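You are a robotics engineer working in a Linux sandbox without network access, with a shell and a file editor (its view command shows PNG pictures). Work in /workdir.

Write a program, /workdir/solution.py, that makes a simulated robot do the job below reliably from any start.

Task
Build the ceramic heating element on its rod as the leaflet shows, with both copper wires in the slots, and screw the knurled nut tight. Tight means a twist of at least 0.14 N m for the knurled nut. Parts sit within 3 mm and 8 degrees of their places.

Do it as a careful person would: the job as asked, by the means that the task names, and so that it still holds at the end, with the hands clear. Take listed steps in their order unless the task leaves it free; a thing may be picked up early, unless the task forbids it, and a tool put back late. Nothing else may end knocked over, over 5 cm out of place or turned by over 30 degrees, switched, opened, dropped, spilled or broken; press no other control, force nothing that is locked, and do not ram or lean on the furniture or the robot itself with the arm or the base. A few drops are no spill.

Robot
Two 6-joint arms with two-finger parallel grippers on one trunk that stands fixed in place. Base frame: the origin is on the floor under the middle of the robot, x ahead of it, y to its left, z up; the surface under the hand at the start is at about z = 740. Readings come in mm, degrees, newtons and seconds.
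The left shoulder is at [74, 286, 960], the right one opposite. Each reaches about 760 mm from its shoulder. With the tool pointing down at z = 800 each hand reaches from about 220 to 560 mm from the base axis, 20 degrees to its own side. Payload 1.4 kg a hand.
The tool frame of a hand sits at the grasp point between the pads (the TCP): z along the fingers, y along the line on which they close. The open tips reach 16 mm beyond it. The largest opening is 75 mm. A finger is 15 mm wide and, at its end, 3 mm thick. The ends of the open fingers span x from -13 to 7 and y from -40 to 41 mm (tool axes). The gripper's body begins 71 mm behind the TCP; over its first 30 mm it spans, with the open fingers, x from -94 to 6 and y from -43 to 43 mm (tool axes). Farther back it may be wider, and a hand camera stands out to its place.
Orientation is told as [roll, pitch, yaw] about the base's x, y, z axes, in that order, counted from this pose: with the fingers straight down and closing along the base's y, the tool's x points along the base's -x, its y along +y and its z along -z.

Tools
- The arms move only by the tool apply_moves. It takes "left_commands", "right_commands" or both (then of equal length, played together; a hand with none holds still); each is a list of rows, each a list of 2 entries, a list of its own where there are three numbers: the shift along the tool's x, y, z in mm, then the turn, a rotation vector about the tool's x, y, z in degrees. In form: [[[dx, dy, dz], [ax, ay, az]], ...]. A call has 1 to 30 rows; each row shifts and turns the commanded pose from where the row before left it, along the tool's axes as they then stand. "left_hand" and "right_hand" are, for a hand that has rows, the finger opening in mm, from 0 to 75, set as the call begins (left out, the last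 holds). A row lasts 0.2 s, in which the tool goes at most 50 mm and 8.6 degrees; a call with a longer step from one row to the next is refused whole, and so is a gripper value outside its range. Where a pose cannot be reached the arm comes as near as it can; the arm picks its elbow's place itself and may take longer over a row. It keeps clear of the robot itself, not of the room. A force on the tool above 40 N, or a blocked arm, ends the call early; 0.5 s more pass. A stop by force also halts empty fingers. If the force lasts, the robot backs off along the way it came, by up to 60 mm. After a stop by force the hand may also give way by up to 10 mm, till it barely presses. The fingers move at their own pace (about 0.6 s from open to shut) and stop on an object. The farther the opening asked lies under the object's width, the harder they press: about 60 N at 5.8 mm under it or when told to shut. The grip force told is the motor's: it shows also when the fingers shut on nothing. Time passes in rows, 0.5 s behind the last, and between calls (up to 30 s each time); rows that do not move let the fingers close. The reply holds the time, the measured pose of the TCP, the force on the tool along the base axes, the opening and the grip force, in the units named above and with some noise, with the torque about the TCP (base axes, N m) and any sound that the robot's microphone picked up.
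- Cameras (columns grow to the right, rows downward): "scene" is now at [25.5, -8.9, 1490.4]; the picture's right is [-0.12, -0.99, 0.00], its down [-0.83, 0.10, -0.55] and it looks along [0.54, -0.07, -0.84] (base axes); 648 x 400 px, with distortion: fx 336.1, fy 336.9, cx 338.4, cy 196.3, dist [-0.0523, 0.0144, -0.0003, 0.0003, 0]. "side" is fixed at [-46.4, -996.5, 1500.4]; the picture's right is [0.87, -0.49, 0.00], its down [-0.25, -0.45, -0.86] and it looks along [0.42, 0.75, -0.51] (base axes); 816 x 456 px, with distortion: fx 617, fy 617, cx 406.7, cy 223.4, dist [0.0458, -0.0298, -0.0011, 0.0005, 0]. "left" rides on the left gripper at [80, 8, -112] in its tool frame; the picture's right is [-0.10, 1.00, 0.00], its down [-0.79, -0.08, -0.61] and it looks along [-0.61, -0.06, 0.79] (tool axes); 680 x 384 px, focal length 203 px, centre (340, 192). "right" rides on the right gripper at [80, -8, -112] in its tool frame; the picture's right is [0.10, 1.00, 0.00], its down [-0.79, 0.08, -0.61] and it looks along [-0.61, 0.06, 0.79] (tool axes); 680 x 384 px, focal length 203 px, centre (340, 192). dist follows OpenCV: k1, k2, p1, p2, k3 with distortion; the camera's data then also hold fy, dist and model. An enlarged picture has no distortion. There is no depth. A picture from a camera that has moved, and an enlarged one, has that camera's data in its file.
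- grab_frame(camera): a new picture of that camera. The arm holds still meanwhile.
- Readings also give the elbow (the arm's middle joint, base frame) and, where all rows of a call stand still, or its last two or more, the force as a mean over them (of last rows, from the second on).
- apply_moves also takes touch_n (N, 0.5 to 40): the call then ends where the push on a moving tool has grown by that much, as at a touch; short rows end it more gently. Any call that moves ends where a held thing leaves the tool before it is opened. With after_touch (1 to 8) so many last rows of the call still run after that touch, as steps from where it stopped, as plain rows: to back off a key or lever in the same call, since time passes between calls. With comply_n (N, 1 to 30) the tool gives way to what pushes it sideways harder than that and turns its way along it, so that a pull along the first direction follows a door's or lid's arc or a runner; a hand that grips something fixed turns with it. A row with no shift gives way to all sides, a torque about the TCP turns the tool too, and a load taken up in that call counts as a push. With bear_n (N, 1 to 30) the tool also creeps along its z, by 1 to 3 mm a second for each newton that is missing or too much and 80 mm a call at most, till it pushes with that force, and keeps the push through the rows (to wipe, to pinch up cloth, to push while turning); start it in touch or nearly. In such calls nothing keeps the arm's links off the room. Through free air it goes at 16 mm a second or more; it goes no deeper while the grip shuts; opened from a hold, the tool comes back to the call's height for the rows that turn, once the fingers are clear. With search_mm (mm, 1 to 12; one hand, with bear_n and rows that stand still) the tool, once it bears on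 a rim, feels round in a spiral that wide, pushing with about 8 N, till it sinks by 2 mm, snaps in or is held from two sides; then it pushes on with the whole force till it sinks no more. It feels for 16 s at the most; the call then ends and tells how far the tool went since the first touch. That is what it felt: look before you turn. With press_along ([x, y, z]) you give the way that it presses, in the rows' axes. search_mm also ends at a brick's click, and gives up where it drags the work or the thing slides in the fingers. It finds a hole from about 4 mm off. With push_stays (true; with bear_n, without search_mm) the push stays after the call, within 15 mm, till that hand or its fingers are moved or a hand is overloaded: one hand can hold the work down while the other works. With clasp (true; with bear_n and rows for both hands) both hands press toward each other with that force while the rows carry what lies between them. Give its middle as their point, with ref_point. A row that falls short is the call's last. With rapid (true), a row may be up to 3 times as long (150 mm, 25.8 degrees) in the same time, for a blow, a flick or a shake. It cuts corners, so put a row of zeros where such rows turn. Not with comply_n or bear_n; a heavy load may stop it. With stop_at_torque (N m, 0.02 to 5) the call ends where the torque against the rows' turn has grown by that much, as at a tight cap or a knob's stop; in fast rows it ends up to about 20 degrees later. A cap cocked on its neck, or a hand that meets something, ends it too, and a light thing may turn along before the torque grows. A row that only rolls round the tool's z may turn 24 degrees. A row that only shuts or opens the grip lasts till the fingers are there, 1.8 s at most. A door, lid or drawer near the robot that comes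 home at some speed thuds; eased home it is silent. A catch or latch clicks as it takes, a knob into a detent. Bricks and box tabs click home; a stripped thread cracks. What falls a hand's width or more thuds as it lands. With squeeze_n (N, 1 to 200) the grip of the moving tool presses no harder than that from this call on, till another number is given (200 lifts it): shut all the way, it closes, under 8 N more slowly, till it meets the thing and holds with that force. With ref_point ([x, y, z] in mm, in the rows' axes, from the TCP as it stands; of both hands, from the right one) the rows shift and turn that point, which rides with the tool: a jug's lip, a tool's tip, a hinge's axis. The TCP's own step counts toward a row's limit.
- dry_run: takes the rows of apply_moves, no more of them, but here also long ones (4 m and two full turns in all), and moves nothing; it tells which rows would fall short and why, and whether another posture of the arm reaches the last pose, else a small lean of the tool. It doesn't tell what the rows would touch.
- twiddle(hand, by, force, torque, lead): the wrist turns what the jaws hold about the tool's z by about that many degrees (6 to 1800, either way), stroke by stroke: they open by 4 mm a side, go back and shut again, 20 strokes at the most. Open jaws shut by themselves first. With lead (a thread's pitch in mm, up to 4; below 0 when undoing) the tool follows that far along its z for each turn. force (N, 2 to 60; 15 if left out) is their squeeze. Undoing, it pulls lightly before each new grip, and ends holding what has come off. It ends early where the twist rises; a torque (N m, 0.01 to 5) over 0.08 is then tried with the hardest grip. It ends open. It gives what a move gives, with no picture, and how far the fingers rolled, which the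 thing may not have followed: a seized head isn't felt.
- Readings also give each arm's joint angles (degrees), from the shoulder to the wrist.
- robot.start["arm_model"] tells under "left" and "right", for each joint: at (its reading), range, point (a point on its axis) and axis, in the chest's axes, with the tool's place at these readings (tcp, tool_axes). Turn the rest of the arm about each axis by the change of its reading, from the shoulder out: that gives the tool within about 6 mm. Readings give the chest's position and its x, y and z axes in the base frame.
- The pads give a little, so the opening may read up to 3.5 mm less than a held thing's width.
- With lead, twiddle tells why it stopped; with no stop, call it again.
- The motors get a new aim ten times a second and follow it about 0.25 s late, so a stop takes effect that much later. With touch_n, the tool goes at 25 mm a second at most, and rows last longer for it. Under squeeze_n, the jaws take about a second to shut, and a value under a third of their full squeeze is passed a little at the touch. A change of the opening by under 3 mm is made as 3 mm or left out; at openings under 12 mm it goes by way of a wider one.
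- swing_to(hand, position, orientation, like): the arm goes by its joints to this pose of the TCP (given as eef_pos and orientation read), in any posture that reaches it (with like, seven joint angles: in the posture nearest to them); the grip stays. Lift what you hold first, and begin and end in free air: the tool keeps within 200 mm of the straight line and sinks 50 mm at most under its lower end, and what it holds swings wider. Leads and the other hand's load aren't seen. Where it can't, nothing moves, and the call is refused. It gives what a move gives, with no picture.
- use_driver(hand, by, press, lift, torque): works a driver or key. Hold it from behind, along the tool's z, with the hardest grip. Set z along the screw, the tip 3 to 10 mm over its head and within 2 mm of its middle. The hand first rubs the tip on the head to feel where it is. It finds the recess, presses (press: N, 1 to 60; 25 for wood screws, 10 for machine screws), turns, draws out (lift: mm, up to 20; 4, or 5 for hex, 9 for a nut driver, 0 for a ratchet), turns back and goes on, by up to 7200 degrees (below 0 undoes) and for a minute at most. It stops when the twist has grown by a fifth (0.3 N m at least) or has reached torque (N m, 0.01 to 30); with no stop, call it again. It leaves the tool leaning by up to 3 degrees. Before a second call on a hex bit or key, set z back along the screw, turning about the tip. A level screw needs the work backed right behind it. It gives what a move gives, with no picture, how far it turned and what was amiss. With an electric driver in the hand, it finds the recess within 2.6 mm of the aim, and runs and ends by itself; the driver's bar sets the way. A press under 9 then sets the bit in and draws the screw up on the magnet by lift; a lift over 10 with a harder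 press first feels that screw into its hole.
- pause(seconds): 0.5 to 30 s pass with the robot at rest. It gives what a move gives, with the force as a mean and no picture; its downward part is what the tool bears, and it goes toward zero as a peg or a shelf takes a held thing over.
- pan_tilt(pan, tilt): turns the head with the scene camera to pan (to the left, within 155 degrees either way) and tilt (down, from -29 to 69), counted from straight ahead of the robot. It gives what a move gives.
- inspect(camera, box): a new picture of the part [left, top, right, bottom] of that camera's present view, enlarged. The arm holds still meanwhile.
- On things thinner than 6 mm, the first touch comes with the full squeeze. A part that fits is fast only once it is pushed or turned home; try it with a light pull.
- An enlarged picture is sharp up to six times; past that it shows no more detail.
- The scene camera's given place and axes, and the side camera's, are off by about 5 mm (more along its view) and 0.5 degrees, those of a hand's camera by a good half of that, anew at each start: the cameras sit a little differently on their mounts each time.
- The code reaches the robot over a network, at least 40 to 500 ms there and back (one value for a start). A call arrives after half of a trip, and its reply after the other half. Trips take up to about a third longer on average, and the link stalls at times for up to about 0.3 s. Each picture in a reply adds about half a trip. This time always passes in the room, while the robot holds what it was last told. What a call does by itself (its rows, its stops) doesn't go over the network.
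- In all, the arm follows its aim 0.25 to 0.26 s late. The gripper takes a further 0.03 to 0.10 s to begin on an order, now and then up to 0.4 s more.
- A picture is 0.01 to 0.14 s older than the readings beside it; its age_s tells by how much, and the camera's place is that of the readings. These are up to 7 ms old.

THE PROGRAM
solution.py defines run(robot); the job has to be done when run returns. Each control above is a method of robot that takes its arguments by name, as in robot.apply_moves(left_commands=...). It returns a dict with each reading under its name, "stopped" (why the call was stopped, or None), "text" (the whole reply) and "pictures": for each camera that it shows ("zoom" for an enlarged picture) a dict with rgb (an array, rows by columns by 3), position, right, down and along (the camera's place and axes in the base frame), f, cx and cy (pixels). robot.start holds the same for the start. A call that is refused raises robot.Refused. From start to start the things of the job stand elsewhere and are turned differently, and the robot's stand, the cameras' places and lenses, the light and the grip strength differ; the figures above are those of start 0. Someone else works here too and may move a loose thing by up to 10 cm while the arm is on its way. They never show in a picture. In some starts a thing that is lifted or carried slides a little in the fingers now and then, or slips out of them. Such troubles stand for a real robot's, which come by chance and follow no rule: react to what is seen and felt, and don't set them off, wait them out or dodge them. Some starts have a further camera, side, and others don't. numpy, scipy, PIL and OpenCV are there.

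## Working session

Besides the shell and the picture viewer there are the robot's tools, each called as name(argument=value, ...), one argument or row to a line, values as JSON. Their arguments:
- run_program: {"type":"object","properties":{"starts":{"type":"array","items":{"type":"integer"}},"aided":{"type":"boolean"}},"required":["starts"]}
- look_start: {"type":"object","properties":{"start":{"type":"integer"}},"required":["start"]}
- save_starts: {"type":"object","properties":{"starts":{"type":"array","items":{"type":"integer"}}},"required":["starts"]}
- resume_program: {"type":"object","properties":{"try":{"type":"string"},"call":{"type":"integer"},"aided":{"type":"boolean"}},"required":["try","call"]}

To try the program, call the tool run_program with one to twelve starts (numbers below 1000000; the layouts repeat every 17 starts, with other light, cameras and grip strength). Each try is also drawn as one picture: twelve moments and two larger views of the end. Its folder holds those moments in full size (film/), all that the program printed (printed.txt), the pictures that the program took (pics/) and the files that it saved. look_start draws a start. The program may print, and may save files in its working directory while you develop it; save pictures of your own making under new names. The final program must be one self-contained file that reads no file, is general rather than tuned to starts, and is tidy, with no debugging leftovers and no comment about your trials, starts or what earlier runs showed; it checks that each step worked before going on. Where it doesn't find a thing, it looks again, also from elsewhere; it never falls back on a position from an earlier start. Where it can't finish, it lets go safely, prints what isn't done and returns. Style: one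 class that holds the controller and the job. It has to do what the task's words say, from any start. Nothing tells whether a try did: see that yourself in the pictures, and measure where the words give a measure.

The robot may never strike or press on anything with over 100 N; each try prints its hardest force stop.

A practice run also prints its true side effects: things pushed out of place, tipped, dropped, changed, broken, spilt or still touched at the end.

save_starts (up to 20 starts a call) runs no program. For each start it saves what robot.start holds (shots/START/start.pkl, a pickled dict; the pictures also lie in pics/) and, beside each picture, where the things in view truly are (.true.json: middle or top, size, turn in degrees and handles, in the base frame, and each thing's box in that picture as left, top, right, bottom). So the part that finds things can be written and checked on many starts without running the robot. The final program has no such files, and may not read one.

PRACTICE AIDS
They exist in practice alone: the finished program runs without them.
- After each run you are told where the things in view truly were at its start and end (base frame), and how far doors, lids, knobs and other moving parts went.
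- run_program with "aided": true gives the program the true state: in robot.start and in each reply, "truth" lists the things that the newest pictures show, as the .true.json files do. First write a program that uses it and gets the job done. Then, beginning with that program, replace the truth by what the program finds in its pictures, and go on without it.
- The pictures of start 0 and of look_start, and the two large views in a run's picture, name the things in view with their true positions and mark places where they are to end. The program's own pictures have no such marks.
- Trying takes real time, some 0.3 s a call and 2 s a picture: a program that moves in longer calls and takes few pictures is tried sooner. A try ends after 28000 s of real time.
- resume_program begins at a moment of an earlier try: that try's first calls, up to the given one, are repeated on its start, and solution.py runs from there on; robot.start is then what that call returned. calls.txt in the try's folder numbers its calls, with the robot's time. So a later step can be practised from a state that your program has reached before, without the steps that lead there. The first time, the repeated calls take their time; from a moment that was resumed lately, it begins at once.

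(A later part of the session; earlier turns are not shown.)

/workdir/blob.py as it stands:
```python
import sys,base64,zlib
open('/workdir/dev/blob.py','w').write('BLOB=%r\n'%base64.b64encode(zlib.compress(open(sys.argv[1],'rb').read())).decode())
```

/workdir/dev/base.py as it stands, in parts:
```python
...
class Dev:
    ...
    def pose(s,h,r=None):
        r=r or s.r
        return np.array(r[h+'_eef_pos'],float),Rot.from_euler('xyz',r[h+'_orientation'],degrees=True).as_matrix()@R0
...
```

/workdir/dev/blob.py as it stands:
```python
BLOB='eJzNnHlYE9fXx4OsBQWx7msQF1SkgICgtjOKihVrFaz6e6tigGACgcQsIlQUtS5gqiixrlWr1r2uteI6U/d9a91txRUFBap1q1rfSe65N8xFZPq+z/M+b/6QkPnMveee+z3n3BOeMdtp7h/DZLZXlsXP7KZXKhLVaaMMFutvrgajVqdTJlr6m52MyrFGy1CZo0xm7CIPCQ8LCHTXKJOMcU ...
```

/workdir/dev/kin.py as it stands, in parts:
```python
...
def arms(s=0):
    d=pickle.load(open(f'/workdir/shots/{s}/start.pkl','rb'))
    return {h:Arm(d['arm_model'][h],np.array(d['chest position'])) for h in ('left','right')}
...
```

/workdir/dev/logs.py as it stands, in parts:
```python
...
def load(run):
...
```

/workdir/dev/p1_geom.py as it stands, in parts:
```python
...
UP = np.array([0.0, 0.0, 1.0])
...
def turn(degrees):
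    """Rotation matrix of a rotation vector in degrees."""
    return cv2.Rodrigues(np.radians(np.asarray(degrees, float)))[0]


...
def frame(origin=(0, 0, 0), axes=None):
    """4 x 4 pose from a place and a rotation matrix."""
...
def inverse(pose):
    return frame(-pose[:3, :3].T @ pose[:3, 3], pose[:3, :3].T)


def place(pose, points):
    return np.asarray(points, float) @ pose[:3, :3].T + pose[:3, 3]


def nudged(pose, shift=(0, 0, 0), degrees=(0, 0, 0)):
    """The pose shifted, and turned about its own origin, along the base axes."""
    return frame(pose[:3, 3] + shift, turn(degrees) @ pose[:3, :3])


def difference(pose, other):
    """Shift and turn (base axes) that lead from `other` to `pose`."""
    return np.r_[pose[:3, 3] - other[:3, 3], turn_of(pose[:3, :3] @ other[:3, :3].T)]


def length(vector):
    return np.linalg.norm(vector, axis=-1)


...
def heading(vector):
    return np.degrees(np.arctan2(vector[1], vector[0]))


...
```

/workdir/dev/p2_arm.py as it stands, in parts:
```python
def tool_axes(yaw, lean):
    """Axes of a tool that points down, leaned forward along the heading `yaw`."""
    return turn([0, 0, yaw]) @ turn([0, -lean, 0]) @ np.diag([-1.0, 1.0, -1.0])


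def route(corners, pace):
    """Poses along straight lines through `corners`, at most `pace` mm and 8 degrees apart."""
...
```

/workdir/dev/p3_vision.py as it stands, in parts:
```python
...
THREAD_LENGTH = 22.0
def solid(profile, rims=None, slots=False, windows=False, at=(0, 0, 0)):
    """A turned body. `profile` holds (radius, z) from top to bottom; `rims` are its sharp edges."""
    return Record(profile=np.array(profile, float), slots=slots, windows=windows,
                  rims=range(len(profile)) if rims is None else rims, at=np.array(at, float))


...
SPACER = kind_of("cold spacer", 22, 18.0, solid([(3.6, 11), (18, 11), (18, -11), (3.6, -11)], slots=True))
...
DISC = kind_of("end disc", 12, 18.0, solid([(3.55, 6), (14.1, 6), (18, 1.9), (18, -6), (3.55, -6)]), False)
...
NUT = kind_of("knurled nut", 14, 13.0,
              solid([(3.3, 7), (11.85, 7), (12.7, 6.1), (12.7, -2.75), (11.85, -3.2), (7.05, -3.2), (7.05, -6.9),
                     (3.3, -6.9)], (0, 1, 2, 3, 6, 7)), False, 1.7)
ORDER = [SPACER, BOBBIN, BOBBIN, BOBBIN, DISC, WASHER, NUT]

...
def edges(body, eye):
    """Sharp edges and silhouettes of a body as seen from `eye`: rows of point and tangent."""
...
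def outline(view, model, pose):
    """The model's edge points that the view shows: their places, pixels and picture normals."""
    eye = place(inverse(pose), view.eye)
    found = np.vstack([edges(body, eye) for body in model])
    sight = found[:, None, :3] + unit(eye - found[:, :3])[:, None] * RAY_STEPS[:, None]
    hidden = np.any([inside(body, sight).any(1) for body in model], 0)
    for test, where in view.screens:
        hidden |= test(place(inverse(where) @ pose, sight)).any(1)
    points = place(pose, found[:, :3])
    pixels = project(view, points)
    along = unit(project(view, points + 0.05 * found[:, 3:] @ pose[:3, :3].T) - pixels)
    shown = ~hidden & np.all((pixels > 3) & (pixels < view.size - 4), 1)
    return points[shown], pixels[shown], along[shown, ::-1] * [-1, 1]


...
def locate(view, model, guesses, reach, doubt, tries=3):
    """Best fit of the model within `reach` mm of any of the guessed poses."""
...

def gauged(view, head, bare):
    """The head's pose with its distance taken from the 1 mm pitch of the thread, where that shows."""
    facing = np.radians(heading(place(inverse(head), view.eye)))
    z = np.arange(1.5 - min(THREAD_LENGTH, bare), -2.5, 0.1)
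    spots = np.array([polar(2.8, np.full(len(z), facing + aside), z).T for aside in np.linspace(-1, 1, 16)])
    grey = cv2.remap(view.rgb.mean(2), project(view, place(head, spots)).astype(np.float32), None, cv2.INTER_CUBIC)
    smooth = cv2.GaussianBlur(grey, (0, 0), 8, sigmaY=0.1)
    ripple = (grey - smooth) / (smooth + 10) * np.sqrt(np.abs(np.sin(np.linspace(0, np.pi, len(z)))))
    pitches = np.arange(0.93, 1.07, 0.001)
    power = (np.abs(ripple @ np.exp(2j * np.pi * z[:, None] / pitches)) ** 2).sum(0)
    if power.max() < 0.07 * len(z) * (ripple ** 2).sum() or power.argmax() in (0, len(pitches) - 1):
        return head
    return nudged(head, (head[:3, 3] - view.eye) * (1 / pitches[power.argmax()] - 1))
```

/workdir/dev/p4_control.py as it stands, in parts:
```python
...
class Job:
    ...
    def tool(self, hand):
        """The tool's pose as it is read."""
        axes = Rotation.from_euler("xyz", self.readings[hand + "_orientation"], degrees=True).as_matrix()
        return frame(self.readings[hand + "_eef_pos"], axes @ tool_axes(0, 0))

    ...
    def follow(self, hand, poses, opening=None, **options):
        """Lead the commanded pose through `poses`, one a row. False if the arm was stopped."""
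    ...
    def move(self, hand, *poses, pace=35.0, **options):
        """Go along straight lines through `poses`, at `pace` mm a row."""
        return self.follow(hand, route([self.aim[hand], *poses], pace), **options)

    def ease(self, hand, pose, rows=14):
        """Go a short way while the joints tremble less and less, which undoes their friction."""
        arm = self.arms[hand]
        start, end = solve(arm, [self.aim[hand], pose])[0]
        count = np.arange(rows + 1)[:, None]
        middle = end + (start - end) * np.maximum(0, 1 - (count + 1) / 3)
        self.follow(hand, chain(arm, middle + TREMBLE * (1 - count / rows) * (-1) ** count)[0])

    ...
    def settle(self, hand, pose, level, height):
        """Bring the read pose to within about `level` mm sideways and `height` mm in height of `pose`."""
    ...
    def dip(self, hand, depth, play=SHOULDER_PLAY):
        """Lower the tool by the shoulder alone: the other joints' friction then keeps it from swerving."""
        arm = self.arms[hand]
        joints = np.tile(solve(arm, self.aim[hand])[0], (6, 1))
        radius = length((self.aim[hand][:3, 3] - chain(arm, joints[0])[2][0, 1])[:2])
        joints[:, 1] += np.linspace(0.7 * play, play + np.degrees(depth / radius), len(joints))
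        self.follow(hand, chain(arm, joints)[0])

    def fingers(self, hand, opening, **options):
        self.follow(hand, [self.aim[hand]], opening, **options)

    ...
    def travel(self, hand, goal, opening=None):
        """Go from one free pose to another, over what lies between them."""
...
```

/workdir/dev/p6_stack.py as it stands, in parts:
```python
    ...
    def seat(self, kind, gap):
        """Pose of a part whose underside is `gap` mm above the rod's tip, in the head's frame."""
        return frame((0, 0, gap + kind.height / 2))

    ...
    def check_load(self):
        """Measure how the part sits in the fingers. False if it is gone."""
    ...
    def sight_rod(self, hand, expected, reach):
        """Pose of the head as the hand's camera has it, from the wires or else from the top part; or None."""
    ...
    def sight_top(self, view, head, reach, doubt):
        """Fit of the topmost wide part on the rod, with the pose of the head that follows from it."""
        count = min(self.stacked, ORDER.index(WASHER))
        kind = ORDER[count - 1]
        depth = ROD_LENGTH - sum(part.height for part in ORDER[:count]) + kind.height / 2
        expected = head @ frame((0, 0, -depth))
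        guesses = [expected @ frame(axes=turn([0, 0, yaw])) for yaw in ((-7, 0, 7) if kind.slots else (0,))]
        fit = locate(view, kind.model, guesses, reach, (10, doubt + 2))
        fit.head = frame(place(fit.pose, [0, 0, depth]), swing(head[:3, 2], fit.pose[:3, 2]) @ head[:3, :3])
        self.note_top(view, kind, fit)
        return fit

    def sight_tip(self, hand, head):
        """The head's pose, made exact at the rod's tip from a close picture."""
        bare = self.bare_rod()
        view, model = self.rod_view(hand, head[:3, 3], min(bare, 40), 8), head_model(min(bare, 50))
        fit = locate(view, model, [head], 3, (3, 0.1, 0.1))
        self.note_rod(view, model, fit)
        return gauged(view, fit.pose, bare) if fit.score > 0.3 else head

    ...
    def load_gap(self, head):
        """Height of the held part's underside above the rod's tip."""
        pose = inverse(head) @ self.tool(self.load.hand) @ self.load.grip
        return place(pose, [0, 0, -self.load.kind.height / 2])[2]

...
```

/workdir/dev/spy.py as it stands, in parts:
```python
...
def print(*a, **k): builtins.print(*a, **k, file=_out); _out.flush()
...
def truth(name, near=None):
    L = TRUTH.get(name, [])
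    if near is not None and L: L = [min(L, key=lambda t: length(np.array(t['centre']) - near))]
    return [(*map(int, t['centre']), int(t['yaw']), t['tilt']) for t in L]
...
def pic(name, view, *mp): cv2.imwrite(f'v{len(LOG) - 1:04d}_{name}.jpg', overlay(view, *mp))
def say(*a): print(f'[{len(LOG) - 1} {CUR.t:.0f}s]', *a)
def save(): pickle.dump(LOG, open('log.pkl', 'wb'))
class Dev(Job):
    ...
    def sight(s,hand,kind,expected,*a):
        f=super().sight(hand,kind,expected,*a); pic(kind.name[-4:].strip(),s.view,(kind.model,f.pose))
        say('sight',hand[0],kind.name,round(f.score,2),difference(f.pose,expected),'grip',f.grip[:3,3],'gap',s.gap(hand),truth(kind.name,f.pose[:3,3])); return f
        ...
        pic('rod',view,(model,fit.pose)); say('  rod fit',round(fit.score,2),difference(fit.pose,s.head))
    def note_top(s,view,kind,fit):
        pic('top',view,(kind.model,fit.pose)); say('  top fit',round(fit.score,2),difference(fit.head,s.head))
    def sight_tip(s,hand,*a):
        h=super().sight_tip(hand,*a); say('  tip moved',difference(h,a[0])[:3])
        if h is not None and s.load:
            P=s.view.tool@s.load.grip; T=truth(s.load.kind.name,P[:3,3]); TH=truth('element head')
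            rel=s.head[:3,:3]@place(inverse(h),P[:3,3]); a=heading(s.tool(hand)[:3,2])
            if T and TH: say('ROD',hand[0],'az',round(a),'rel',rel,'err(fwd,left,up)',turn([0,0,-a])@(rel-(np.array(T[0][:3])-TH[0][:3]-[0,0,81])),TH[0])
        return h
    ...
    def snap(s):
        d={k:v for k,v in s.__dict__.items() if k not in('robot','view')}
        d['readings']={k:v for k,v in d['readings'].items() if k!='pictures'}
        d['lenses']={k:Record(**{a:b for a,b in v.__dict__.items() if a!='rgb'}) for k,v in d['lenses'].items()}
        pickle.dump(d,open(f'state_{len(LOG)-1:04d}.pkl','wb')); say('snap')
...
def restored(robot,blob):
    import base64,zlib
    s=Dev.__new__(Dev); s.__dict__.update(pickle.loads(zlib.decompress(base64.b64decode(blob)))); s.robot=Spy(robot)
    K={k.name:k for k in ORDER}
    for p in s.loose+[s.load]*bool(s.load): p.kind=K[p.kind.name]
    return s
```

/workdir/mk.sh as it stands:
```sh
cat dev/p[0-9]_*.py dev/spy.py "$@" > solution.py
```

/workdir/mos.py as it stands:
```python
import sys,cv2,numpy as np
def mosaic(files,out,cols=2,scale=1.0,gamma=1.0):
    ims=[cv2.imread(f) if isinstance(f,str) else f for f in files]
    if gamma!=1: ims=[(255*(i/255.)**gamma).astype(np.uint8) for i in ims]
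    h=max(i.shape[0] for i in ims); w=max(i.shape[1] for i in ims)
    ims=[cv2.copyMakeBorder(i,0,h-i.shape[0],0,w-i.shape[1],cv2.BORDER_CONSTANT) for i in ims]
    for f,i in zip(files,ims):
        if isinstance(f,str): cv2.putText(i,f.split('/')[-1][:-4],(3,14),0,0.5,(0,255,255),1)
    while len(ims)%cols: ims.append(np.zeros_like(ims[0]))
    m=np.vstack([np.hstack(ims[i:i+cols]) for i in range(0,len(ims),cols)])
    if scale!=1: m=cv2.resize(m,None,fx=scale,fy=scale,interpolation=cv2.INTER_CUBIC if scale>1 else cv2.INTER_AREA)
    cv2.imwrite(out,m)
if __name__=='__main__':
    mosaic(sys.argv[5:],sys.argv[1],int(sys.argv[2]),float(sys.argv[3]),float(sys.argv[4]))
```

resume_program(
  try="014_start1",
  call=254,
  aided=true,
)

```text
start 1: the program ran to its end; ended at 527 s after 30 calls; force stops 0; side effects: none; picture: runs/015_start1/film.png
truly, at the start (base frame, mm): cold spacer middle [503.0, 117.0, 763.0], turned 6.0 degrees; wound bobbin middle [411.0, 176.0, 766.0], turned 101.0 degrees; wound bobbin middle [479.0, 189.0, 766.0], turned 7.0 degrees; wound bobbin middle [569.0, -74.0, 766.0], turned -65.0 degrees; end disc middle [550.0, -210.0, 767.0], turned -90.0 degrees; thick washer middle [460.0, -110.0, 763.0], turned -90.0 degrees; knurled nut middle [509.0, -163.0, 759.0], turned -168.0 degrees; blue t-shirt middle [472.0, -448.0, 784.0], its own corners (two of the hem, then the upper outer ends) [[378.0, -456.0, 743.0], [482.0, -429.0, 742.0], [391.0, -576.0, 752.0], [403.0, -388.0, 741.0]], the middle of its top edge [582.0, -479.0, 744.0], 12% lying open; element head middle [520.0, 0.0, 833.0], turned -90.0 degrees; element kit board middle [520.0, 0.0, 754.0], turned -90.0 degrees; folded blue t-shirt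 middle [381.0, -802.0, 769.0], turned -89.0 degrees; folded blue t-shirt middle [387.0, -798.0, 749.0], turned -91.0 degrees
truly, at the end (base frame, mm): cold spacer middle [521.0, -1.0, 789.0], turned 89.0 degrees; wound bobbin middle [521.0, 0.0, 870.0], turned 90.0 degrees; wound bobbin middle [521.0, 0.0, 842.0], turned -90.0 degrees; wound bobbin middle [521.0, -1.0, 814.0], turned -88.0 degrees; end disc middle [520.0, 0.0, 890.0], turned -40.0 degrees; thick washer middle [520.0, 0.0, 898.0], turned -63.0 degrees; knurled nut middle [520.0, 0.0, 913.0], turned -116.0 degrees; element head middle [520.0, 0.0, 833.0], turned -90.0 degrees; element kit board middle [520.0, 0.0, 754.0], turned -90.0 degrees; dry element leaflet middle [783.0, 13.0, 873.0], turned -94.0 degrees
```

```bash
cd /workdir; cut -c1-250 runs/015_start1/out.txt | head -40; python3 mos.py /tmp/m.png 3 0.8 1 runs/015_start1/v*_dip.jpg $(ls runs/015_start1/v*_turn.jpg | sed -n '2p;4p;6p') runs/015_start1/v*_open.jpg
```

```text
[0 486s] 33.129772246109276 [(-90, -99), (-80, -99), (-70, -99), (-60, 17), (-50, 33), (-40, 44), (-30, 51), (-20, 55), (-10, 58), (0, 59), (10, 58), (20, 55), (30, 51), (40, 44), (50, 33), (60, 17), (70, -99), (80, -99), (90, -99)]
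[2 492s] sight r knurled nut 0.74 [ 0.59  1.45 -1.7  -0.2  -0.25 -0.  ] grip [ 3.29 -0.15 11.33] gap 24.5 [(516, 7, 968, -30, 4)]
[3 492s]   top fit 0.47 [ 3.07 -9.49 -7.62 -2.64  2.9   0.  ]
[6 501s] settle 2 True [ 0.36 -0.94 -1.56 -0.18 -0.01 -0.15]
[7 501s] sight r knurled nut 0.74 [-0.5   0.03 -0.41 -0.22  0.04  0.01] grip [ 3.35 -0.14 11.25] gap 24.5 [(521, -2, 928, -28, 2)]
[8 501s]   top fit 0.57 [ 2.25 -5.91 -6.22 -0.34  3.1  -0.06]
[9 501s]   rod fit 0.83 [ 2.55 -5.92 -6.18 -0.34  3.07 -0.15]
[9 501s]   tip moved [ 0.21 -0.85  0.35]
[9 501s] ROD r az 82 rel [ 1.27 -1.53 13.61] err(fwd,left,up) [ 0.51 -0.21 -0.39] (520, 0, 833, -90, 0)
[12 513s] settle 3 True [ 0.57  0.03 -0.62  0.03  0.03 -0.14]
[12 513s] hover yaw 80 nutpos [523.74  -6.64 920.49] err [ 1.29 -1.09 -4.27 -0.3   0.62 -0.1 ] F [0.8, 0.0, 0.4] Mz -0.01 gap 24.5 | nut [519.0, -1.0, 928.0] -30.0 0 [(520, 0, 833, -90, 0)]
[13 515s] dip [(519, -1, 928, -30, 0)] -> [(518, -1, 921, -30, 0)] [(520, 0, 833, -90, 0)]
[14 515s] dip yaw 81 nutpos [523.03  -6.77 913.67] err [ 1.95 -0.62  9.19  0.47 -0.86 -0.11] F [0.9, -1.2, 0.3] Mz -0.03 gap 24.5 | nut [518.0, -1.0, 921.0] -30.0 0 [(520, 0, 833, -90, 0)]
[14 515s] gap -1.43443995215301
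[14 515s] snap
[16 516s] turn yaw 67 nutpos [526.07  -5.69 904.22] err [ 5.13  0.4  -0.28  0.6  -0.53  0.92] F [2.2, 1.0, 0.6] Mz 0.02 gap 24.5 | nut [521.0, 0.0, 914.0] -43.0 0 [(521, 0, 833, -90, 0)]
[18 518s] turn yaw 51 nutpos [526.4   -6.63 902.3 ] err [ 5.45 -0.42 -2.14 -0.09 -0.45  0.75] F [1.3, 0.3, 0.0] Mz 0.03 gap 24.5 | nut [521.0, 0.0, 914.0] -58.0 0 [(521, 0, 833, -90, 0)]
[20 519s] turn yaw 36 nutpos [526.21  -8.06 900.93] err [ 5.31 -1.83 -3.49 -0.33 -0.15  0.92] F [0.1, 0.2, 0.6] Mz 0.03 gap 24.5 | nut [521.0, -1.0, 914.0] -73.0 0 [(520, 0, 833, -91, 0)]
[22 521s] turn yaw 19 nutpos [523.89 -11.05 901.21] err [ 2.95 -4.75 -3.21 -0.53 -0.14  0.33] F [-1.2, -1.7, -2.1] Mz -0.02 gap 24.5 | nut [517.0, -3.0, 914.0] -88.0 2 [(519, -2, 834, -91, 2)]
[24 522s] turn yaw 3 nutpos [520.94 -12.41 902.4 ] err [ 0.03 -6.09 -2.02 -0.71  0.06  0.44] F [-0.5, -2.1, -1.7] Mz 0.05 gap 24.5 | nut [515.0, -3.0, 915.0] -102.0 2 [(517, -2, 834, -91, 2)]
[26 524s] turn yaw -13 nutpos [520.65 -12.66 903.68] err [-0.17 -6.35 -0.7  -0.62  0.6   0.48] F [-2.0, -2.0, -0.9] Mz 0.05 gap 24.5 | nut [515.0, -3.0, 915.0] -117.0 2 [(517, -1, 834, -91, 2)]
[28 525s] open yaw -12 nutpos [522.72 -10.59 906.81] err [ 1.83 -4.35  2.4  -0.25  0.21  0.48] F [-1.2, -0.6, 0.5] Mz 0.06 gap 36.4 | nut [520.0, 0.0, 913.0] -116.0 0 [(520, 0, 833, -90, 0)]
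[28 525s] t: 525.1
left_eef_pos: [227.3, 466.9, 996.1]
left_orientation: [-0.2, -15.3, 20.1]
left_force: [-0.5, -0.8, -1.5]
left_mean force: [-0.21, -0.76, -0.66]
left_moment: [0.03, -0.01, 0.01]
left_finger_gap: 61.6
left_finger_force: 0.0
left_joint angles: [-45.2, -11.8, 0.0, 110.7, 67.2, 83.4, -24.2]
left_elbow: [36.0, 276.1, 1218.0]
right_eef_pos: [517.8, -9.4, 917.4]
right_orientation: [0.2, -42.1, -12.4]
right_force: [-1.2, -0.6, 0.5]
right_mean force: [-1.19, -1.23, -0.71]
right_moment: [-0.01, -0.02, 0.06]
right_finger_gap: 36.4
right_finger_force: 0.2
right_joint angles: [38.9, 43.2, 0.0, 64.6, 42.5, 121.4, 42.7]
```

View /tmp/m.png

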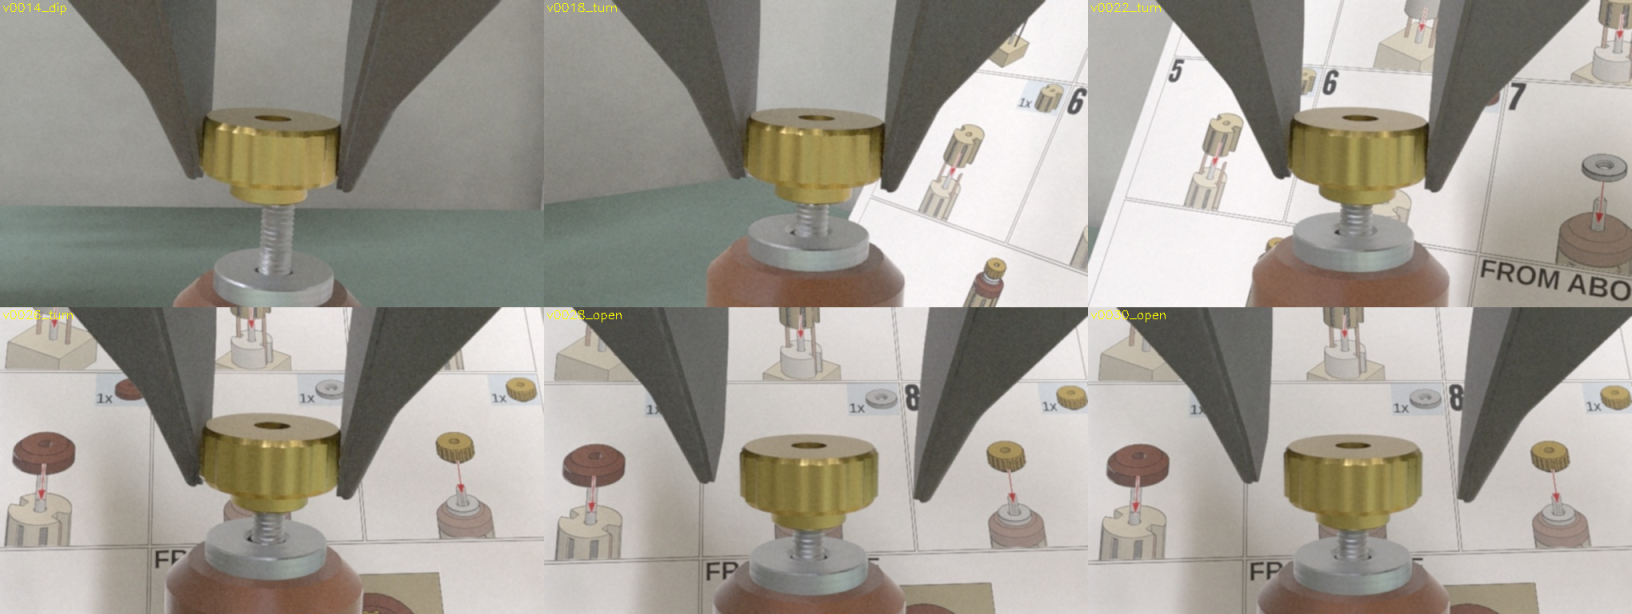

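```bash
cd /workdir && cat > dev/e12.py <<'E'
def tr(s,tag,h):
    r=s.readings; n=TRUTH['knurled nut'][0]
    say(tag,'yaw',round(heading(s.tool(h)[:3,2]),1),'lag',round(difference(s.tool(h),s.aim[h])[5],1),'F',r[h+'_force'],'Mz',r[h+'_moment'][2],'gap',s.gap(h),r[h+'_finger_force'],'| nut',n['centre'][2],n['yaw'],n['tilt'],truth('element head')[0][3:])
def run(robot):
    s=restored(robot,BLOB)
    try:
        h=s.load.hand; kind=NUT
        hold=inverse(s.load.grip); outward=heading(s.head[:3,3]-s.arms[h].points[0])
        def at(head,gap,yaw):
            T=head@s.seat(kind,gap)@hold
            return head@s.seat(kind,gap)@frame(axes=turn([0,0,yaw-heading(T[:3,2])]))@hold
        y0=outward+48
        s.travel(h,at(s.head,30,y0)); s.check_load(); head=s.sight_rod(h,s.head,24)
        s.move(h,at(head,19,y0),pace=8); s.settle(h,at(head,11,y0),1.8,2.5); s.check_load(); hold=inverse(s.load.grip)
        head=s.sight_tip(h,s.sight_rod(h,head,5))
        s.settle(h,at(head,6,y0),.6,2.5)
        s.dip(h,s.load_gap(head)+8); say('gap',s.load_gap(head))
        A=s.aim[h]@s.load.grip; B=A@frame(axes=turn([0,0,-96]))
        s.follow(h,[p@hold for p in route([A,B],30)]); tr(s,'first',h); say('gap',s.load_gap(head))
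        s.load=None
        ideal=inverse(frame(axes=tool_axes(0,46))@frame(-np.array([3.,0,10])))@frame(-NUT.waist*UP)   # nut in tool
        A=A@hold@ideal; B=B@hold@ideal; hold=inverse(ideal); last=None
        def see(reach):
            f=s.sight(h,NUT,s.tool(h)@ideal,reach,70,(5,3))
            d=locate(s.view,DISC.model,[f.pose@frame((0,0,-20))],6,(5,2)); gap=place(inverse(d.pose),f.pose[:3,3])[2]-17
            e=difference(s.view.tool@ideal,f.pose); e[5]=0
            return e,gap,d.score
        for k in range(40):
            s.fingers(h,44); e,gap,sc=see(10); B=nudged(B,-.7*e[:3],-.5*e[3:]); say('END',k,e,'gap',round(gap,2),round(sc,2),truth('knurled nut'))
            s.follow(h,[p@hold for p in route([s.aim[h]@ideal,A],30)])
            for j in range(4):
                e,gap,sc=see(10); A=nudged(A,-.7*e[:3],-.5*e[3:]); say('START',k,e,'gap',round(gap,2),round(sc,2))
                if length(e[:2])<3 and abs(e[2])<2.2: break
                s.ease(h,A@hold)
            if gap<.45: break
            s.fingers(h,0,squeeze_n=15)
            s.follow(h,[p@hold for p in route([s.aim[h]@ideal,B],30)],stop_at_torque=.2); tr(s,'stroke',h)
        s.A,s.B,s.ideal,s.h=A,B,ideal,h; s.snap()
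    except Exception: print(traceback.format_exc())
    save()
E
sh mk.sh dev/blob.py dev/e12.py
```

```text
(no output)
```

resume_program(
  try="014_start1",
  call=254,
  aided=true,
)

```text
start 1: the program ran to its end; ended at 539 s after 25 calls; force stops 0; side effects: none; picture: runs/016_start1/film.png
truly, at the start (base frame, mm): cold spacer middle [503.0, 117.0, 763.0], turned 6.0 degrees; wound bobbin middle [411.0, 176.0, 766.0], turned 101.0 degrees; wound bobbin middle [479.0, 189.0, 766.0], turned 7.0 degrees; wound bobbin middle [569.0, -74.0, 766.0], turned -65.0 degrees; end disc middle [550.0, -210.0, 767.0], turned -90.0 degrees; thick washer middle [460.0, -110.0, 763.0], turned -90.0 degrees; knurled nut middle [509.0, -163.0, 759.0], turned -168.0 degrees; blue t-shirt middle [472.0, -448.0, 784.0], its own corners (two of the hem, then the upper outer ends) [[378.0, -456.0, 743.0], [482.0, -429.0, 742.0], [391.0, -576.0, 752.0], [403.0, -388.0, 741.0]], the middle of its top edge [582.0, -479.0, 744.0], 12% lying open; element head middle [520.0, 0.0, 833.0], turned -90.0 degrees; element kit board middle [520.0, 0.0, 754.0], turned -90.0 degrees; folded blue t-shirt middle [381.0, -802.0, 769.0], turned -89.0 degrees; folded blue t-shirt middle [387.0, -798.0, 749.0], turned -91.0 degrees
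truly, at the end (base frame, mm): cold spacer middle [521.0, 0.0, 789.0], turned 89.0 degrees; wound bobbin middle [520.0, 0.0, 870.0], turned 92.0 degrees; wound bobbin middle [521.0, 0.0, 842.0], turned -90.0 degrees; wound bobbin middle [521.0, 0.0, 814.0], turned -89.0 degrees; end disc middle [520.0, 0.0, 890.0], turned -37.0 degrees; thick washer middle [520.0, 0.0, 898.0], turned -60.0 degrees; knurled nut middle [443.0, -47.0, 759.0], turned -152.0 degrees; element head middle [520.0, 0.0, 833.0], turned -90.0 degrees; element kit board middle [520.0, 0.0, 754.0], turned -90.0 degrees; dry element leaflet middle [783.0, 13.0, 873.0], turned -94.0 degrees; blue t-shirt middle [472.0, -448.0, 784.0], its own corners (two of the hem, then the upper outer ends) [[378.0, -456.0, 743.0], [482.0, -429.0, 742.0], [391.0, -576.0, 752.0], [403.0, -388.0, 741.0]], the middle of its top edge [582.0, -479.0, 744.0], 12% lying open
```

```bash
cd /workdir && cut -c1-220 runs/016_start1/out.txt | head -40; python3 mos.py /tmp/m.png 3 0.8 1 $(ls runs/016_start1/v*.jpg | head -6)
```

```text
[2 492s] sight r knurled nut 0.74 [ 0.52  1.36 -1.33 -0.23 -0.2  -0.  ] grip [ 3.31 -0.15 11.3 ] gap 24.5 [(516, 7, 967, -27, 4)]
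[3 492s]   top fit 0.61 [ 2.54 -6.93 -8.69 -0.76  2.76  0.  ]
[5 498s] settle 1 True [-1.03 -1.18 -2.08 -0.51  0.4  -0.23]
[6 498s] sight r knurled nut 0.74 [-0.18  0.05 -0.18 -0.17 -0.1   0.01] grip [ 3.18 -0.15 11.5 ] gap 24.5 [(519, -2, 926, -27, 1)]
[7 498s]   top fit 0.59 [ 2.59 -4.97 -6.23 -0.18  3.13 -0.02]
[8 498s]   rod fit 0.83 [ 2.91 -4.99 -6.17 -0.18  3.1  -0.1 ]
[8 498s]   tip moved [-0.54 -8.63  2.93]
[8 498s] ROD r az 84 rel [0.14 7.06 9.67] err(fwd,left,up) [ 9.13 -0.14 -2.33] (520, 0, 833, -90, 0)
[12 513s] settle 4 True [ 0.23  0.69 -0.33 -0.05 -0.2   0.02]
[13 515s] dip [(518, -8, 930, -27, 0)] -> [(517, -9, 917, -27, 1)] [(520, 0, 833, -90, 0)]
[13 515s] gap -6.956376016166229
[14 518s] first yaw -17.2 lag 0.7 F [-2.3, -2.0, -1.2] Mz 0.02 gap 24.5 21.5 | nut 917.0 -122.0 2 (-90, 0)
[14 518s] gap -11.05929154514945
  !! sound 15 heard: thud
[16 519s] sight r knurled nut 0.28 [-11.31   8.47  10.57  -0.89  -2.69   0.09] grip [ 7.12  4.66 -5.25] gap 44.6 [(443, -45, 760, -152, 13)]
[16 519s] END 0 [ 11.26  -8.22 -10.28   0.83   2.74   0.  ] gap 4.36 0.3 [(443, -45, 760, -152, 13)]
[18 523s] sight r knurled nut 0.26 [ 6.63 -6.68 -9.27 -5.49  0.53  0.42] grip [14.04 -8.28 13.58] gap 44.6 [(443, -47, 759, -152, 0)]
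[18 523s] START 0 [-6.6   6.59  9.14  5.27 -0.65  0.  ] gap -0.95 0.32
[20 527s] sight r knurled nut 0.34 [-5.72  2.91 -6.16 -3.3   0.72  0.29] grip [ 6.98  5.32 17.23] gap 44.6 [(443, -47, 759, -152, 0)]
[20 527s] START 0 [ 5.43 -2.9   5.88  3.08 -0.8   0.  ] gap -0.96 0.3
[22 531s] sight r knurled nut 0.33 [-2.29 -8.18 -1.92 -1.15  1.92 -0.05] grip [11.66  0.57  7.19] gap 44.6 [(443, -47, 759, -152, 0)]
[22 531s] START 0 [ 2.12  8.01  1.67  0.95 -2.06  0.  ] gap -1.65 0.3
[24 535s] sight r knurled nut 0.37 [-5.38  2.6  -7.67 -4.11  0.69  0.44] grip [ 7.79  4.49 18.07] gap 44.6 [(443, -47, 759, -152, 0)]
[24 535s] START 0 [ 4.87 -2.49  7.1   3.91 -0.84  0.  ] gap -1.09 0.24
[25 539s] snap
```

View /tmp/m.png

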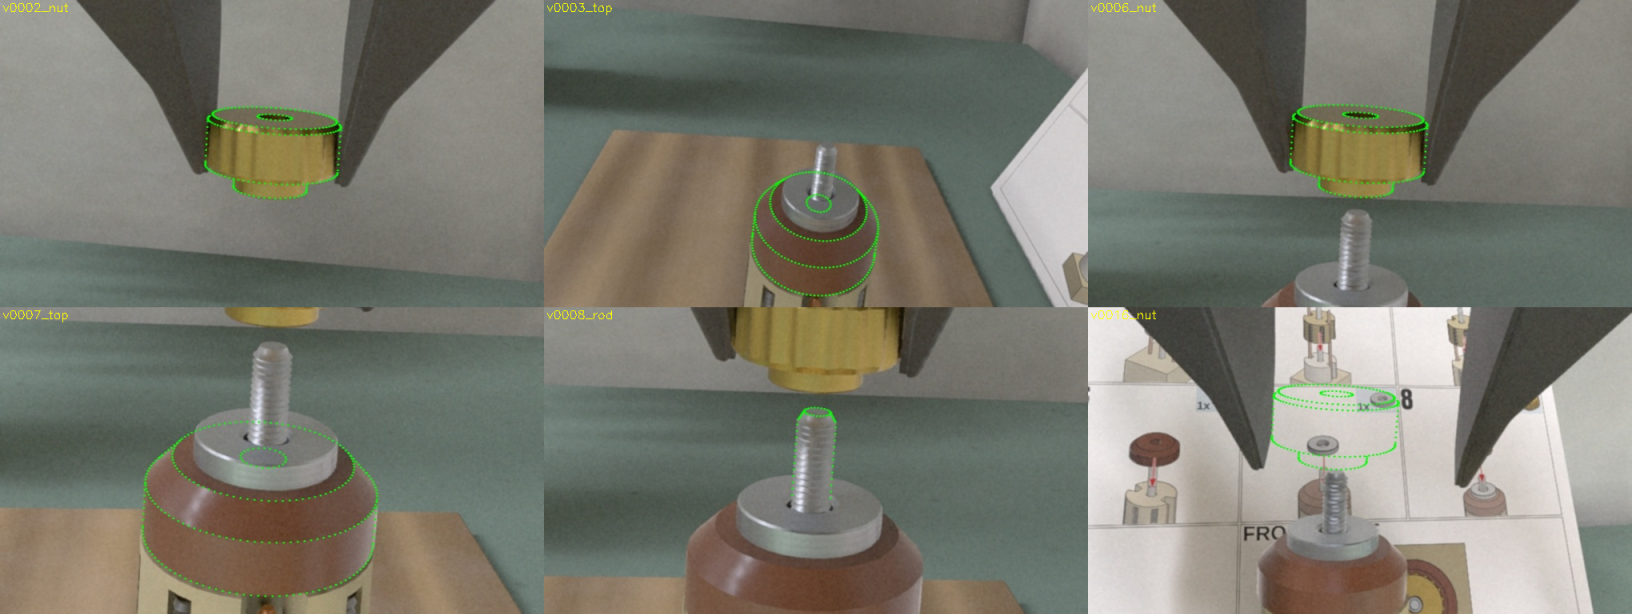

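```bash
cd /workdir && python3 - <<'E'
s=open('dev/p3_vision.py').read()
s=s.replace("found = np.vstack([edges(body, eye) for body in model])","found = np.vstack([edges(body, eye) for body in model if len(body.rims)])")
s=s.replace('''`rims` are its sharp edges."""''','''`rims` are its sharp edges.

    A body without any only hides what lies behind it.
    """''')
s=s.replace("pitches = np.arange(0.93, 1.07, 0.001)","pitches = np.arange(0.955, 1.045, 0.001)")
s=s.replace("def gauged(view, head, bare):","def gauged(view, head):").replace("np.arange(1.5 - min(THREAD_LENGTH, bare), -2.5, 0.1)","np.arange(1.5 - THREAD_LENGTH, -2.5, 0.1)")
s=s.replace("ORDER = [SPACER","COVERED_DISC = DISC.model + [solid([(0, 10.3), (12, 10.3), (12, 5.9), (0, 5.9)], ())]\nORDER = [SPACER")
open('dev/p3_vision.py','w').write(s)
s=open('dev/p6_stack.py').read()
s=s.replace("fit = locate(view, kind.model, guesses, reach, (10, doubt + 2))","model = kind.model if count == self.stacked else COVERED_DISC\n        fit = locate(view, model, guesses, reach, (10, doubt + 2))")
s=s.replace("self.note_top(view, kind, fit)","self.note_top(view, model, fit)")
s=s.replace('''        return gauged(view, fit.pose, bare) if fit.score > 0.3 else head''','''        if fit.score < 0.3:
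            return head
        return gauged(view, fit.pose) if len(model) > 1 else fit.pose''')
open('dev/p6_stack.py','w').write(s)
s=open('dev/spy.py').read()
s=s.replace("def note_top(s,view,kind,fit):\n        pic('top',view,(kind.model,fit.pose))","def note_top(s,view,model,fit):\n        pic('top',view,(model,fit.pose))")
open('dev/spy.py','w').write(s)
s=open('dev/e12.py').read()
s=s.replace("locate(s.view,DISC.model","locate(s.view,COVERED_DISC")
open('dev/e12.py','w').write(s)
E
sh mk.sh dev/blob.py dev/e12.py
```

```text
(no output)
```

resume_program(
  try="014_start1",
  call=254,
  aided=true,
)

```text
start 1: the program ran to its end; ended at 979 s after 260 calls; force stops 0; side effects: none; picture: runs/017_start1/film.png
truly, at the start (base frame, mm): cold spacer middle [503.0, 117.0, 763.0], turned 6.0 degrees; wound bobbin middle [411.0, 176.0, 766.0], turned 101.0 degrees; wound bobbin middle [479.0, 189.0, 766.0], turned 7.0 degrees; wound bobbin middle [569.0, -74.0, 766.0], turned -65.0 degrees; end disc middle [550.0, -210.0, 767.0], turned -90.0 degrees; thick washer middle [460.0, -110.0, 763.0], turned -90.0 degrees; knurled nut middle [509.0, -163.0, 759.0], turned -168.0 degrees; blue t-shirt middle [472.0, -448.0, 784.0], its own corners (two of the hem, then the upper outer ends) [[378.0, -456.0, 743.0], [482.0, -429.0, 742.0], [391.0, -576.0, 752.0], [403.0, -388.0, 741.0]], the middle of its top edge [582.0, -479.0, 744.0], 12% lying open; element head middle [520.0, 0.0, 833.0], turned -90.0 degrees; element kit board middle [520.0, 0.0, 754.0], turned -90.0 degrees; folded blue t-shirt middle [381.0, -802.0, 769.0], turned -89.0 degrees; folded blue t-shirt middle [387.0, -798.0, 749.0], turned -91.0 degrees
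truly, at the end (base frame, mm): cold spacer middle [521.0, 0.0, 789.0], turned 88.0 degrees; wound bobbin middle [520.0, 0.0, 870.0], turned 91.0 degrees; wound bobbin middle [521.0, 0.0, 842.0], turned -91.0 degrees; wound bobbin middle [521.0, -1.0, 814.0], turned -90.0 degrees; end disc middle [520.0, 0.0, 890.0], turned -38.0 degrees; thick washer middle [520.0, 0.0, 898.0], turned -61.0 degrees; knurled nut middle [520.0, 0.0, 908.0], turned -20.0 degrees; element head middle [520.0, 0.0, 833.0], turned -91.0 degrees; element kit board middle [520.0, 0.0, 754.0], turned -90.0 degrees; dry element leaflet middle [783.0, 13.0, 873.0], turned -94.0 degrees
```

```bash
cd /workdir; grep -v "sight r" runs/017_start1/out.txt | cut -c1-170 | sed -E 's/  +/ /g' | awk 'NR<30 || /stroke/ || /!!/ || NR>125'
```

```text
[3 492s] top fit 0.68 [ 2.27 -6.85 -8.37 -0.83 2.87 0. ]
[5 497s] settle 1 True [-0.92 -1.19 -2.1 -0.35 0.27 -0.16]
[7 497s] top fit 0.68 [ 2.44 -5.28 -6.38 -0.15 3.11 -0.02]
[8 497s] rod fit 0.82 [ 2.74 -5.29 -6.34 -0.15 3.08 -0.11]
[8 497s] tip moved [ 0.31 -0.02 0.04]
[8 497s] ROD r az 84 rel [-0.99 -1.14 12.69] err(fwd,left,up) [ 0.85 0.08 -0.31] (520, 0, 833, -90, 0)
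[12 513s] settle 4 True [ 0.44 0.71 0.41 0.16 -0.01 -0.04]
[13 515s] dip [(519, 1, 927, -27, 0)] -> [(520, 0, 914, -26, 0)] [(520, 0, 833, -90, 0)]
[13 515s] gap -7.352581719411973
[14 518s] first yaw -17.7 lag 0.5 F [-1.3, -1.9, -1.4] Mz 0.04 gap 24.5 21.1 | nut 914.0 -120.0 1 (-91, 1)
[14 518s] gap -11.04398112144698
[16 519s] END 0 [-4.45 3.79 -0.33 2.16 0.12 0. ] gap 7.01 0.76 [(520, 0, 913, -120, 0)]
[18 523s] START 0 [-4.1 2.41 -3.49 -0.11 1.11 0. ] gap 6.36 0.7
[20 527s] START 0 [-0.14 -2.68 -8.25 -0.55 1.52 0. ] gap 6.23 0.72
[22 531s] START 0 [-1.02 0.93 -0.95 -0.15 0.79 0. ] gap 6.26 0.75
[24 537s] stroke yaw -18.4 lag 0.5 F [-1.2, -1.3, 0.8] Mz 0.01 gap 24.8 15.4 | nut 913.0 146.0 0 (-91, 0)
[26 538s] END 1 [-0.22 0.82 -0.11 1.01 0.14 0. ] gap 6.61 0.68 [(520, 0, 913, 146, 0)]
[28 541s] START 1 [-1.88 1.11 6.12 0.31 -0.22 0. ] gap 5.86 0.73
[30 545s] START 1 [ 1.31 -1.97 -3. -0.38 0.4 0. ] gap 5.69 0.71
[32 549s] START 1 [ 1.25 -0.35 -3.39 -0.18 0.38 0. ] gap 5.84 0.71
[34 553s] START 1 [ 0.26 0.5 -0.3 0.09 0.11 0. ] gap 5.94 0.73
[36 559s] stroke yaw -18.6 lag 0.5 F [-0.9, -1.9, 0.5] Mz 0.03 gap 24.8 12.9 | nut 913.0 51.0 0 (-91, 0)
[38 560s] END 2 [-0.98 2.39 0.18 0.9 0.43 0. ] gap 6.36 0.71 [(520, 0, 913, 51, 0)]
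[40 564s] START 2 [-2.34 1.64 7.06 0.14 -0.32 0. ] gap 5.94 0.7
[42 568s] START 2 [ 2.17 -1.06 -0.45 0.09 -0.07 0. ] gap 5.55 0.74
[44 573s] stroke yaw -19.0 lag 0.6 F [-2.0, -2.8, 0.7] Mz 0.02 gap 24.8 9.5 | nut 913.0 -45.0 0 (-91, 0)
[46 574s] END 3 [-0.79 0.31 -0.56 0.33 0.38 0. ] gap 6.0 0.69 [(520, 0, 913, -45, 0)]
[48 578s] START 3 [-2.56 1.95 2.47 0.01 -0.32 0. ] gap 5.24 0.73
[50 582s] START 3 [ 1.83 -2.86 -4.08 -0.32 0.44 0. ] gap 5.22 0.72
[54 592s] stroke yaw -18.8 lag 0.7 F [-2.0, -1.4, -0.2] Mz 0.05 gap 24.5 9.6 | nut 913.0 -141.0 0 (-91, 0)
[64 610s] stroke yaw -19.0 lag 0.6 F [-0.6, -1.3, -0.8] Mz 0.03 gap 23.0 12.8 | nut 912.0 119.0 1 (-91, 1)
[77 636s] stroke yaw -19.3 lag 0.5 F [-0.7, -1.3, 0.2] Mz 0.02 gap 23.0 12.9 | nut 912.0 28.0 0 (-91, 0)
[89 659s] stroke yaw -19.1 lag 0.7 F [-1.4, -2.0, 0.1] Mz 0.03 gap 23.0 12.3 | nut 912.0 -62.0 0 (-91, 0)
[102 685s] stroke yaw -19.5 lag 0.5 F [-1.7, -2.5, 0.1] Mz 0.05 gap 23.0 11.4 | nut 911.0 -152.0 0 (-91, 0)
[114 707s] stroke yaw -19.4 lag 0.4 F [-1.2, -1.8, 0.8] Mz 0.01 gap 23.4 9.2 | nut 911.0 118.0 0 (-91, 0)
[122 722s] stroke yaw -19.2 lag 0.6 F [-0.7, -2.3, 0.5] Mz 0.0 gap 23.4 12.8 | nut 911.0 28.0 0 (-91, 0)
[134 744s] stroke yaw -18.8 lag 0.8 F [-1.5, -1.4, 0.9] Mz 0.05 gap 23.0 12.0 | nut 911.0 -61.0 0 (-91, 0)
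[146 767s] stroke yaw -18.8 lag 0.8 F [-1.7, -2.1, 0.8] Mz 0.04 gap 23.4 9.8 | nut 910.0 -152.0 0 (-91, 0)
[159 794s] stroke yaw -19.2 lag 0.6 F [-2.4, -2.0, 0.3] Mz 0.06 gap 23.0 12.4 | nut 910.0 119.0 0 (-91, 0)
[167 808s] stroke yaw -19.0 lag 0.9 F [-0.6, -1.6, 0.2] Mz 0.04 gap 23.4 12.9 | nut 910.0 28.0 0 (-91, 0)
[180 835s] stroke yaw -19.1 lag 0.7 F [-0.7, -2.3, 0.1] Mz 0.03 gap 23.0 12.2 | nut 910.0 -62.0 0 (-91, 0)
[190 853s] stroke yaw -18.9 lag 0.7 F [-1.1, -1.4, -0.2] Mz 0.03 gap 23.4 13.4 | nut 909.0 -152.0 0 (-91, 0)
[200 872s] stroke yaw -19.4 lag 0.4 F [-1.8, -2.5, -0.3] Mz 0.06 gap 23.0 11.8 | nut 909.0 118.0 1 (-91, 1)
[208 886s] stroke yaw -19.6 lag 0.2 F [-0.1, -2.0, 0.5] Mz 0.04 gap 23.4 12.2 | nut 909.0 27.0 1 (-91, 1)
[220 909s] stroke yaw -19.4 lag 0.5 F [-1.1, -1.7, 0.2] Mz 0.03 gap 23.4 12.8 | nut 909.0 -62.0 0 (-91, 0)
[228 923s] stroke yaw -19.1 lag 0.5 F [-2.3, -2.6, -0.9] Mz 0.05 gap 23.0 11.4 | nut 908.0 -152.0 0 (-91, 0)
[238 942s] stroke yaw -19.1 lag 0.5 F [-0.2, -1.2, -0.2] Mz 0.04 gap 23.0 11.8 | nut 908.0 119.0 0 (-91, 0)
[246 957s] stroke yaw -19.3 lag 0.3 F [-1.4, -2.6, 0.4] Mz 0.07 gap 23.0 12.9 | nut 908.0 29.0 0 (-91, 0)
[248 958s] END 22 [-0.76 -0.26 0.25 -0.07 -0.09 0. ] gap 1.11 0.76 [(520, 0, 908, 29, 0)]
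[250 962s] START 22 [-0.79 2.08 0.98 0.36 -0.25 0. ] gap 0.53 0.75
 !! stopped 252 apply_moves stopped in row 9 (right hand): the torque grew by the amount asked; the commanded pose is now the measured one
[252 967s] stroke yaw 18.0 lag 0.0 F [1.0, 0.7, -0.1] Mz -0.04 gap 23.8 16.7 | nut 908.0 -20.0 0 (-91, 0)
[254 968s] END 23 [-0.64 1.03 0.34 0.03 -0.37 0. ] gap 0.86 0.8 [(520, 0, 908, -20, 0)]
[256 971s] START 23 [ 0.79 -1.93 5.12 0.05 -0.28 0. ] gap 0.34 0.74
[258 975s] START 23 [ 3.19 -3.16 -5.13 -0.22 0.66 0. ] gap 0.42 0.74
[260 979s] START 23 [ 0.03 -0.35 -2.12 -0.08 0.35 0. ] gap 0.39 0.74
[260 979s] snap
```

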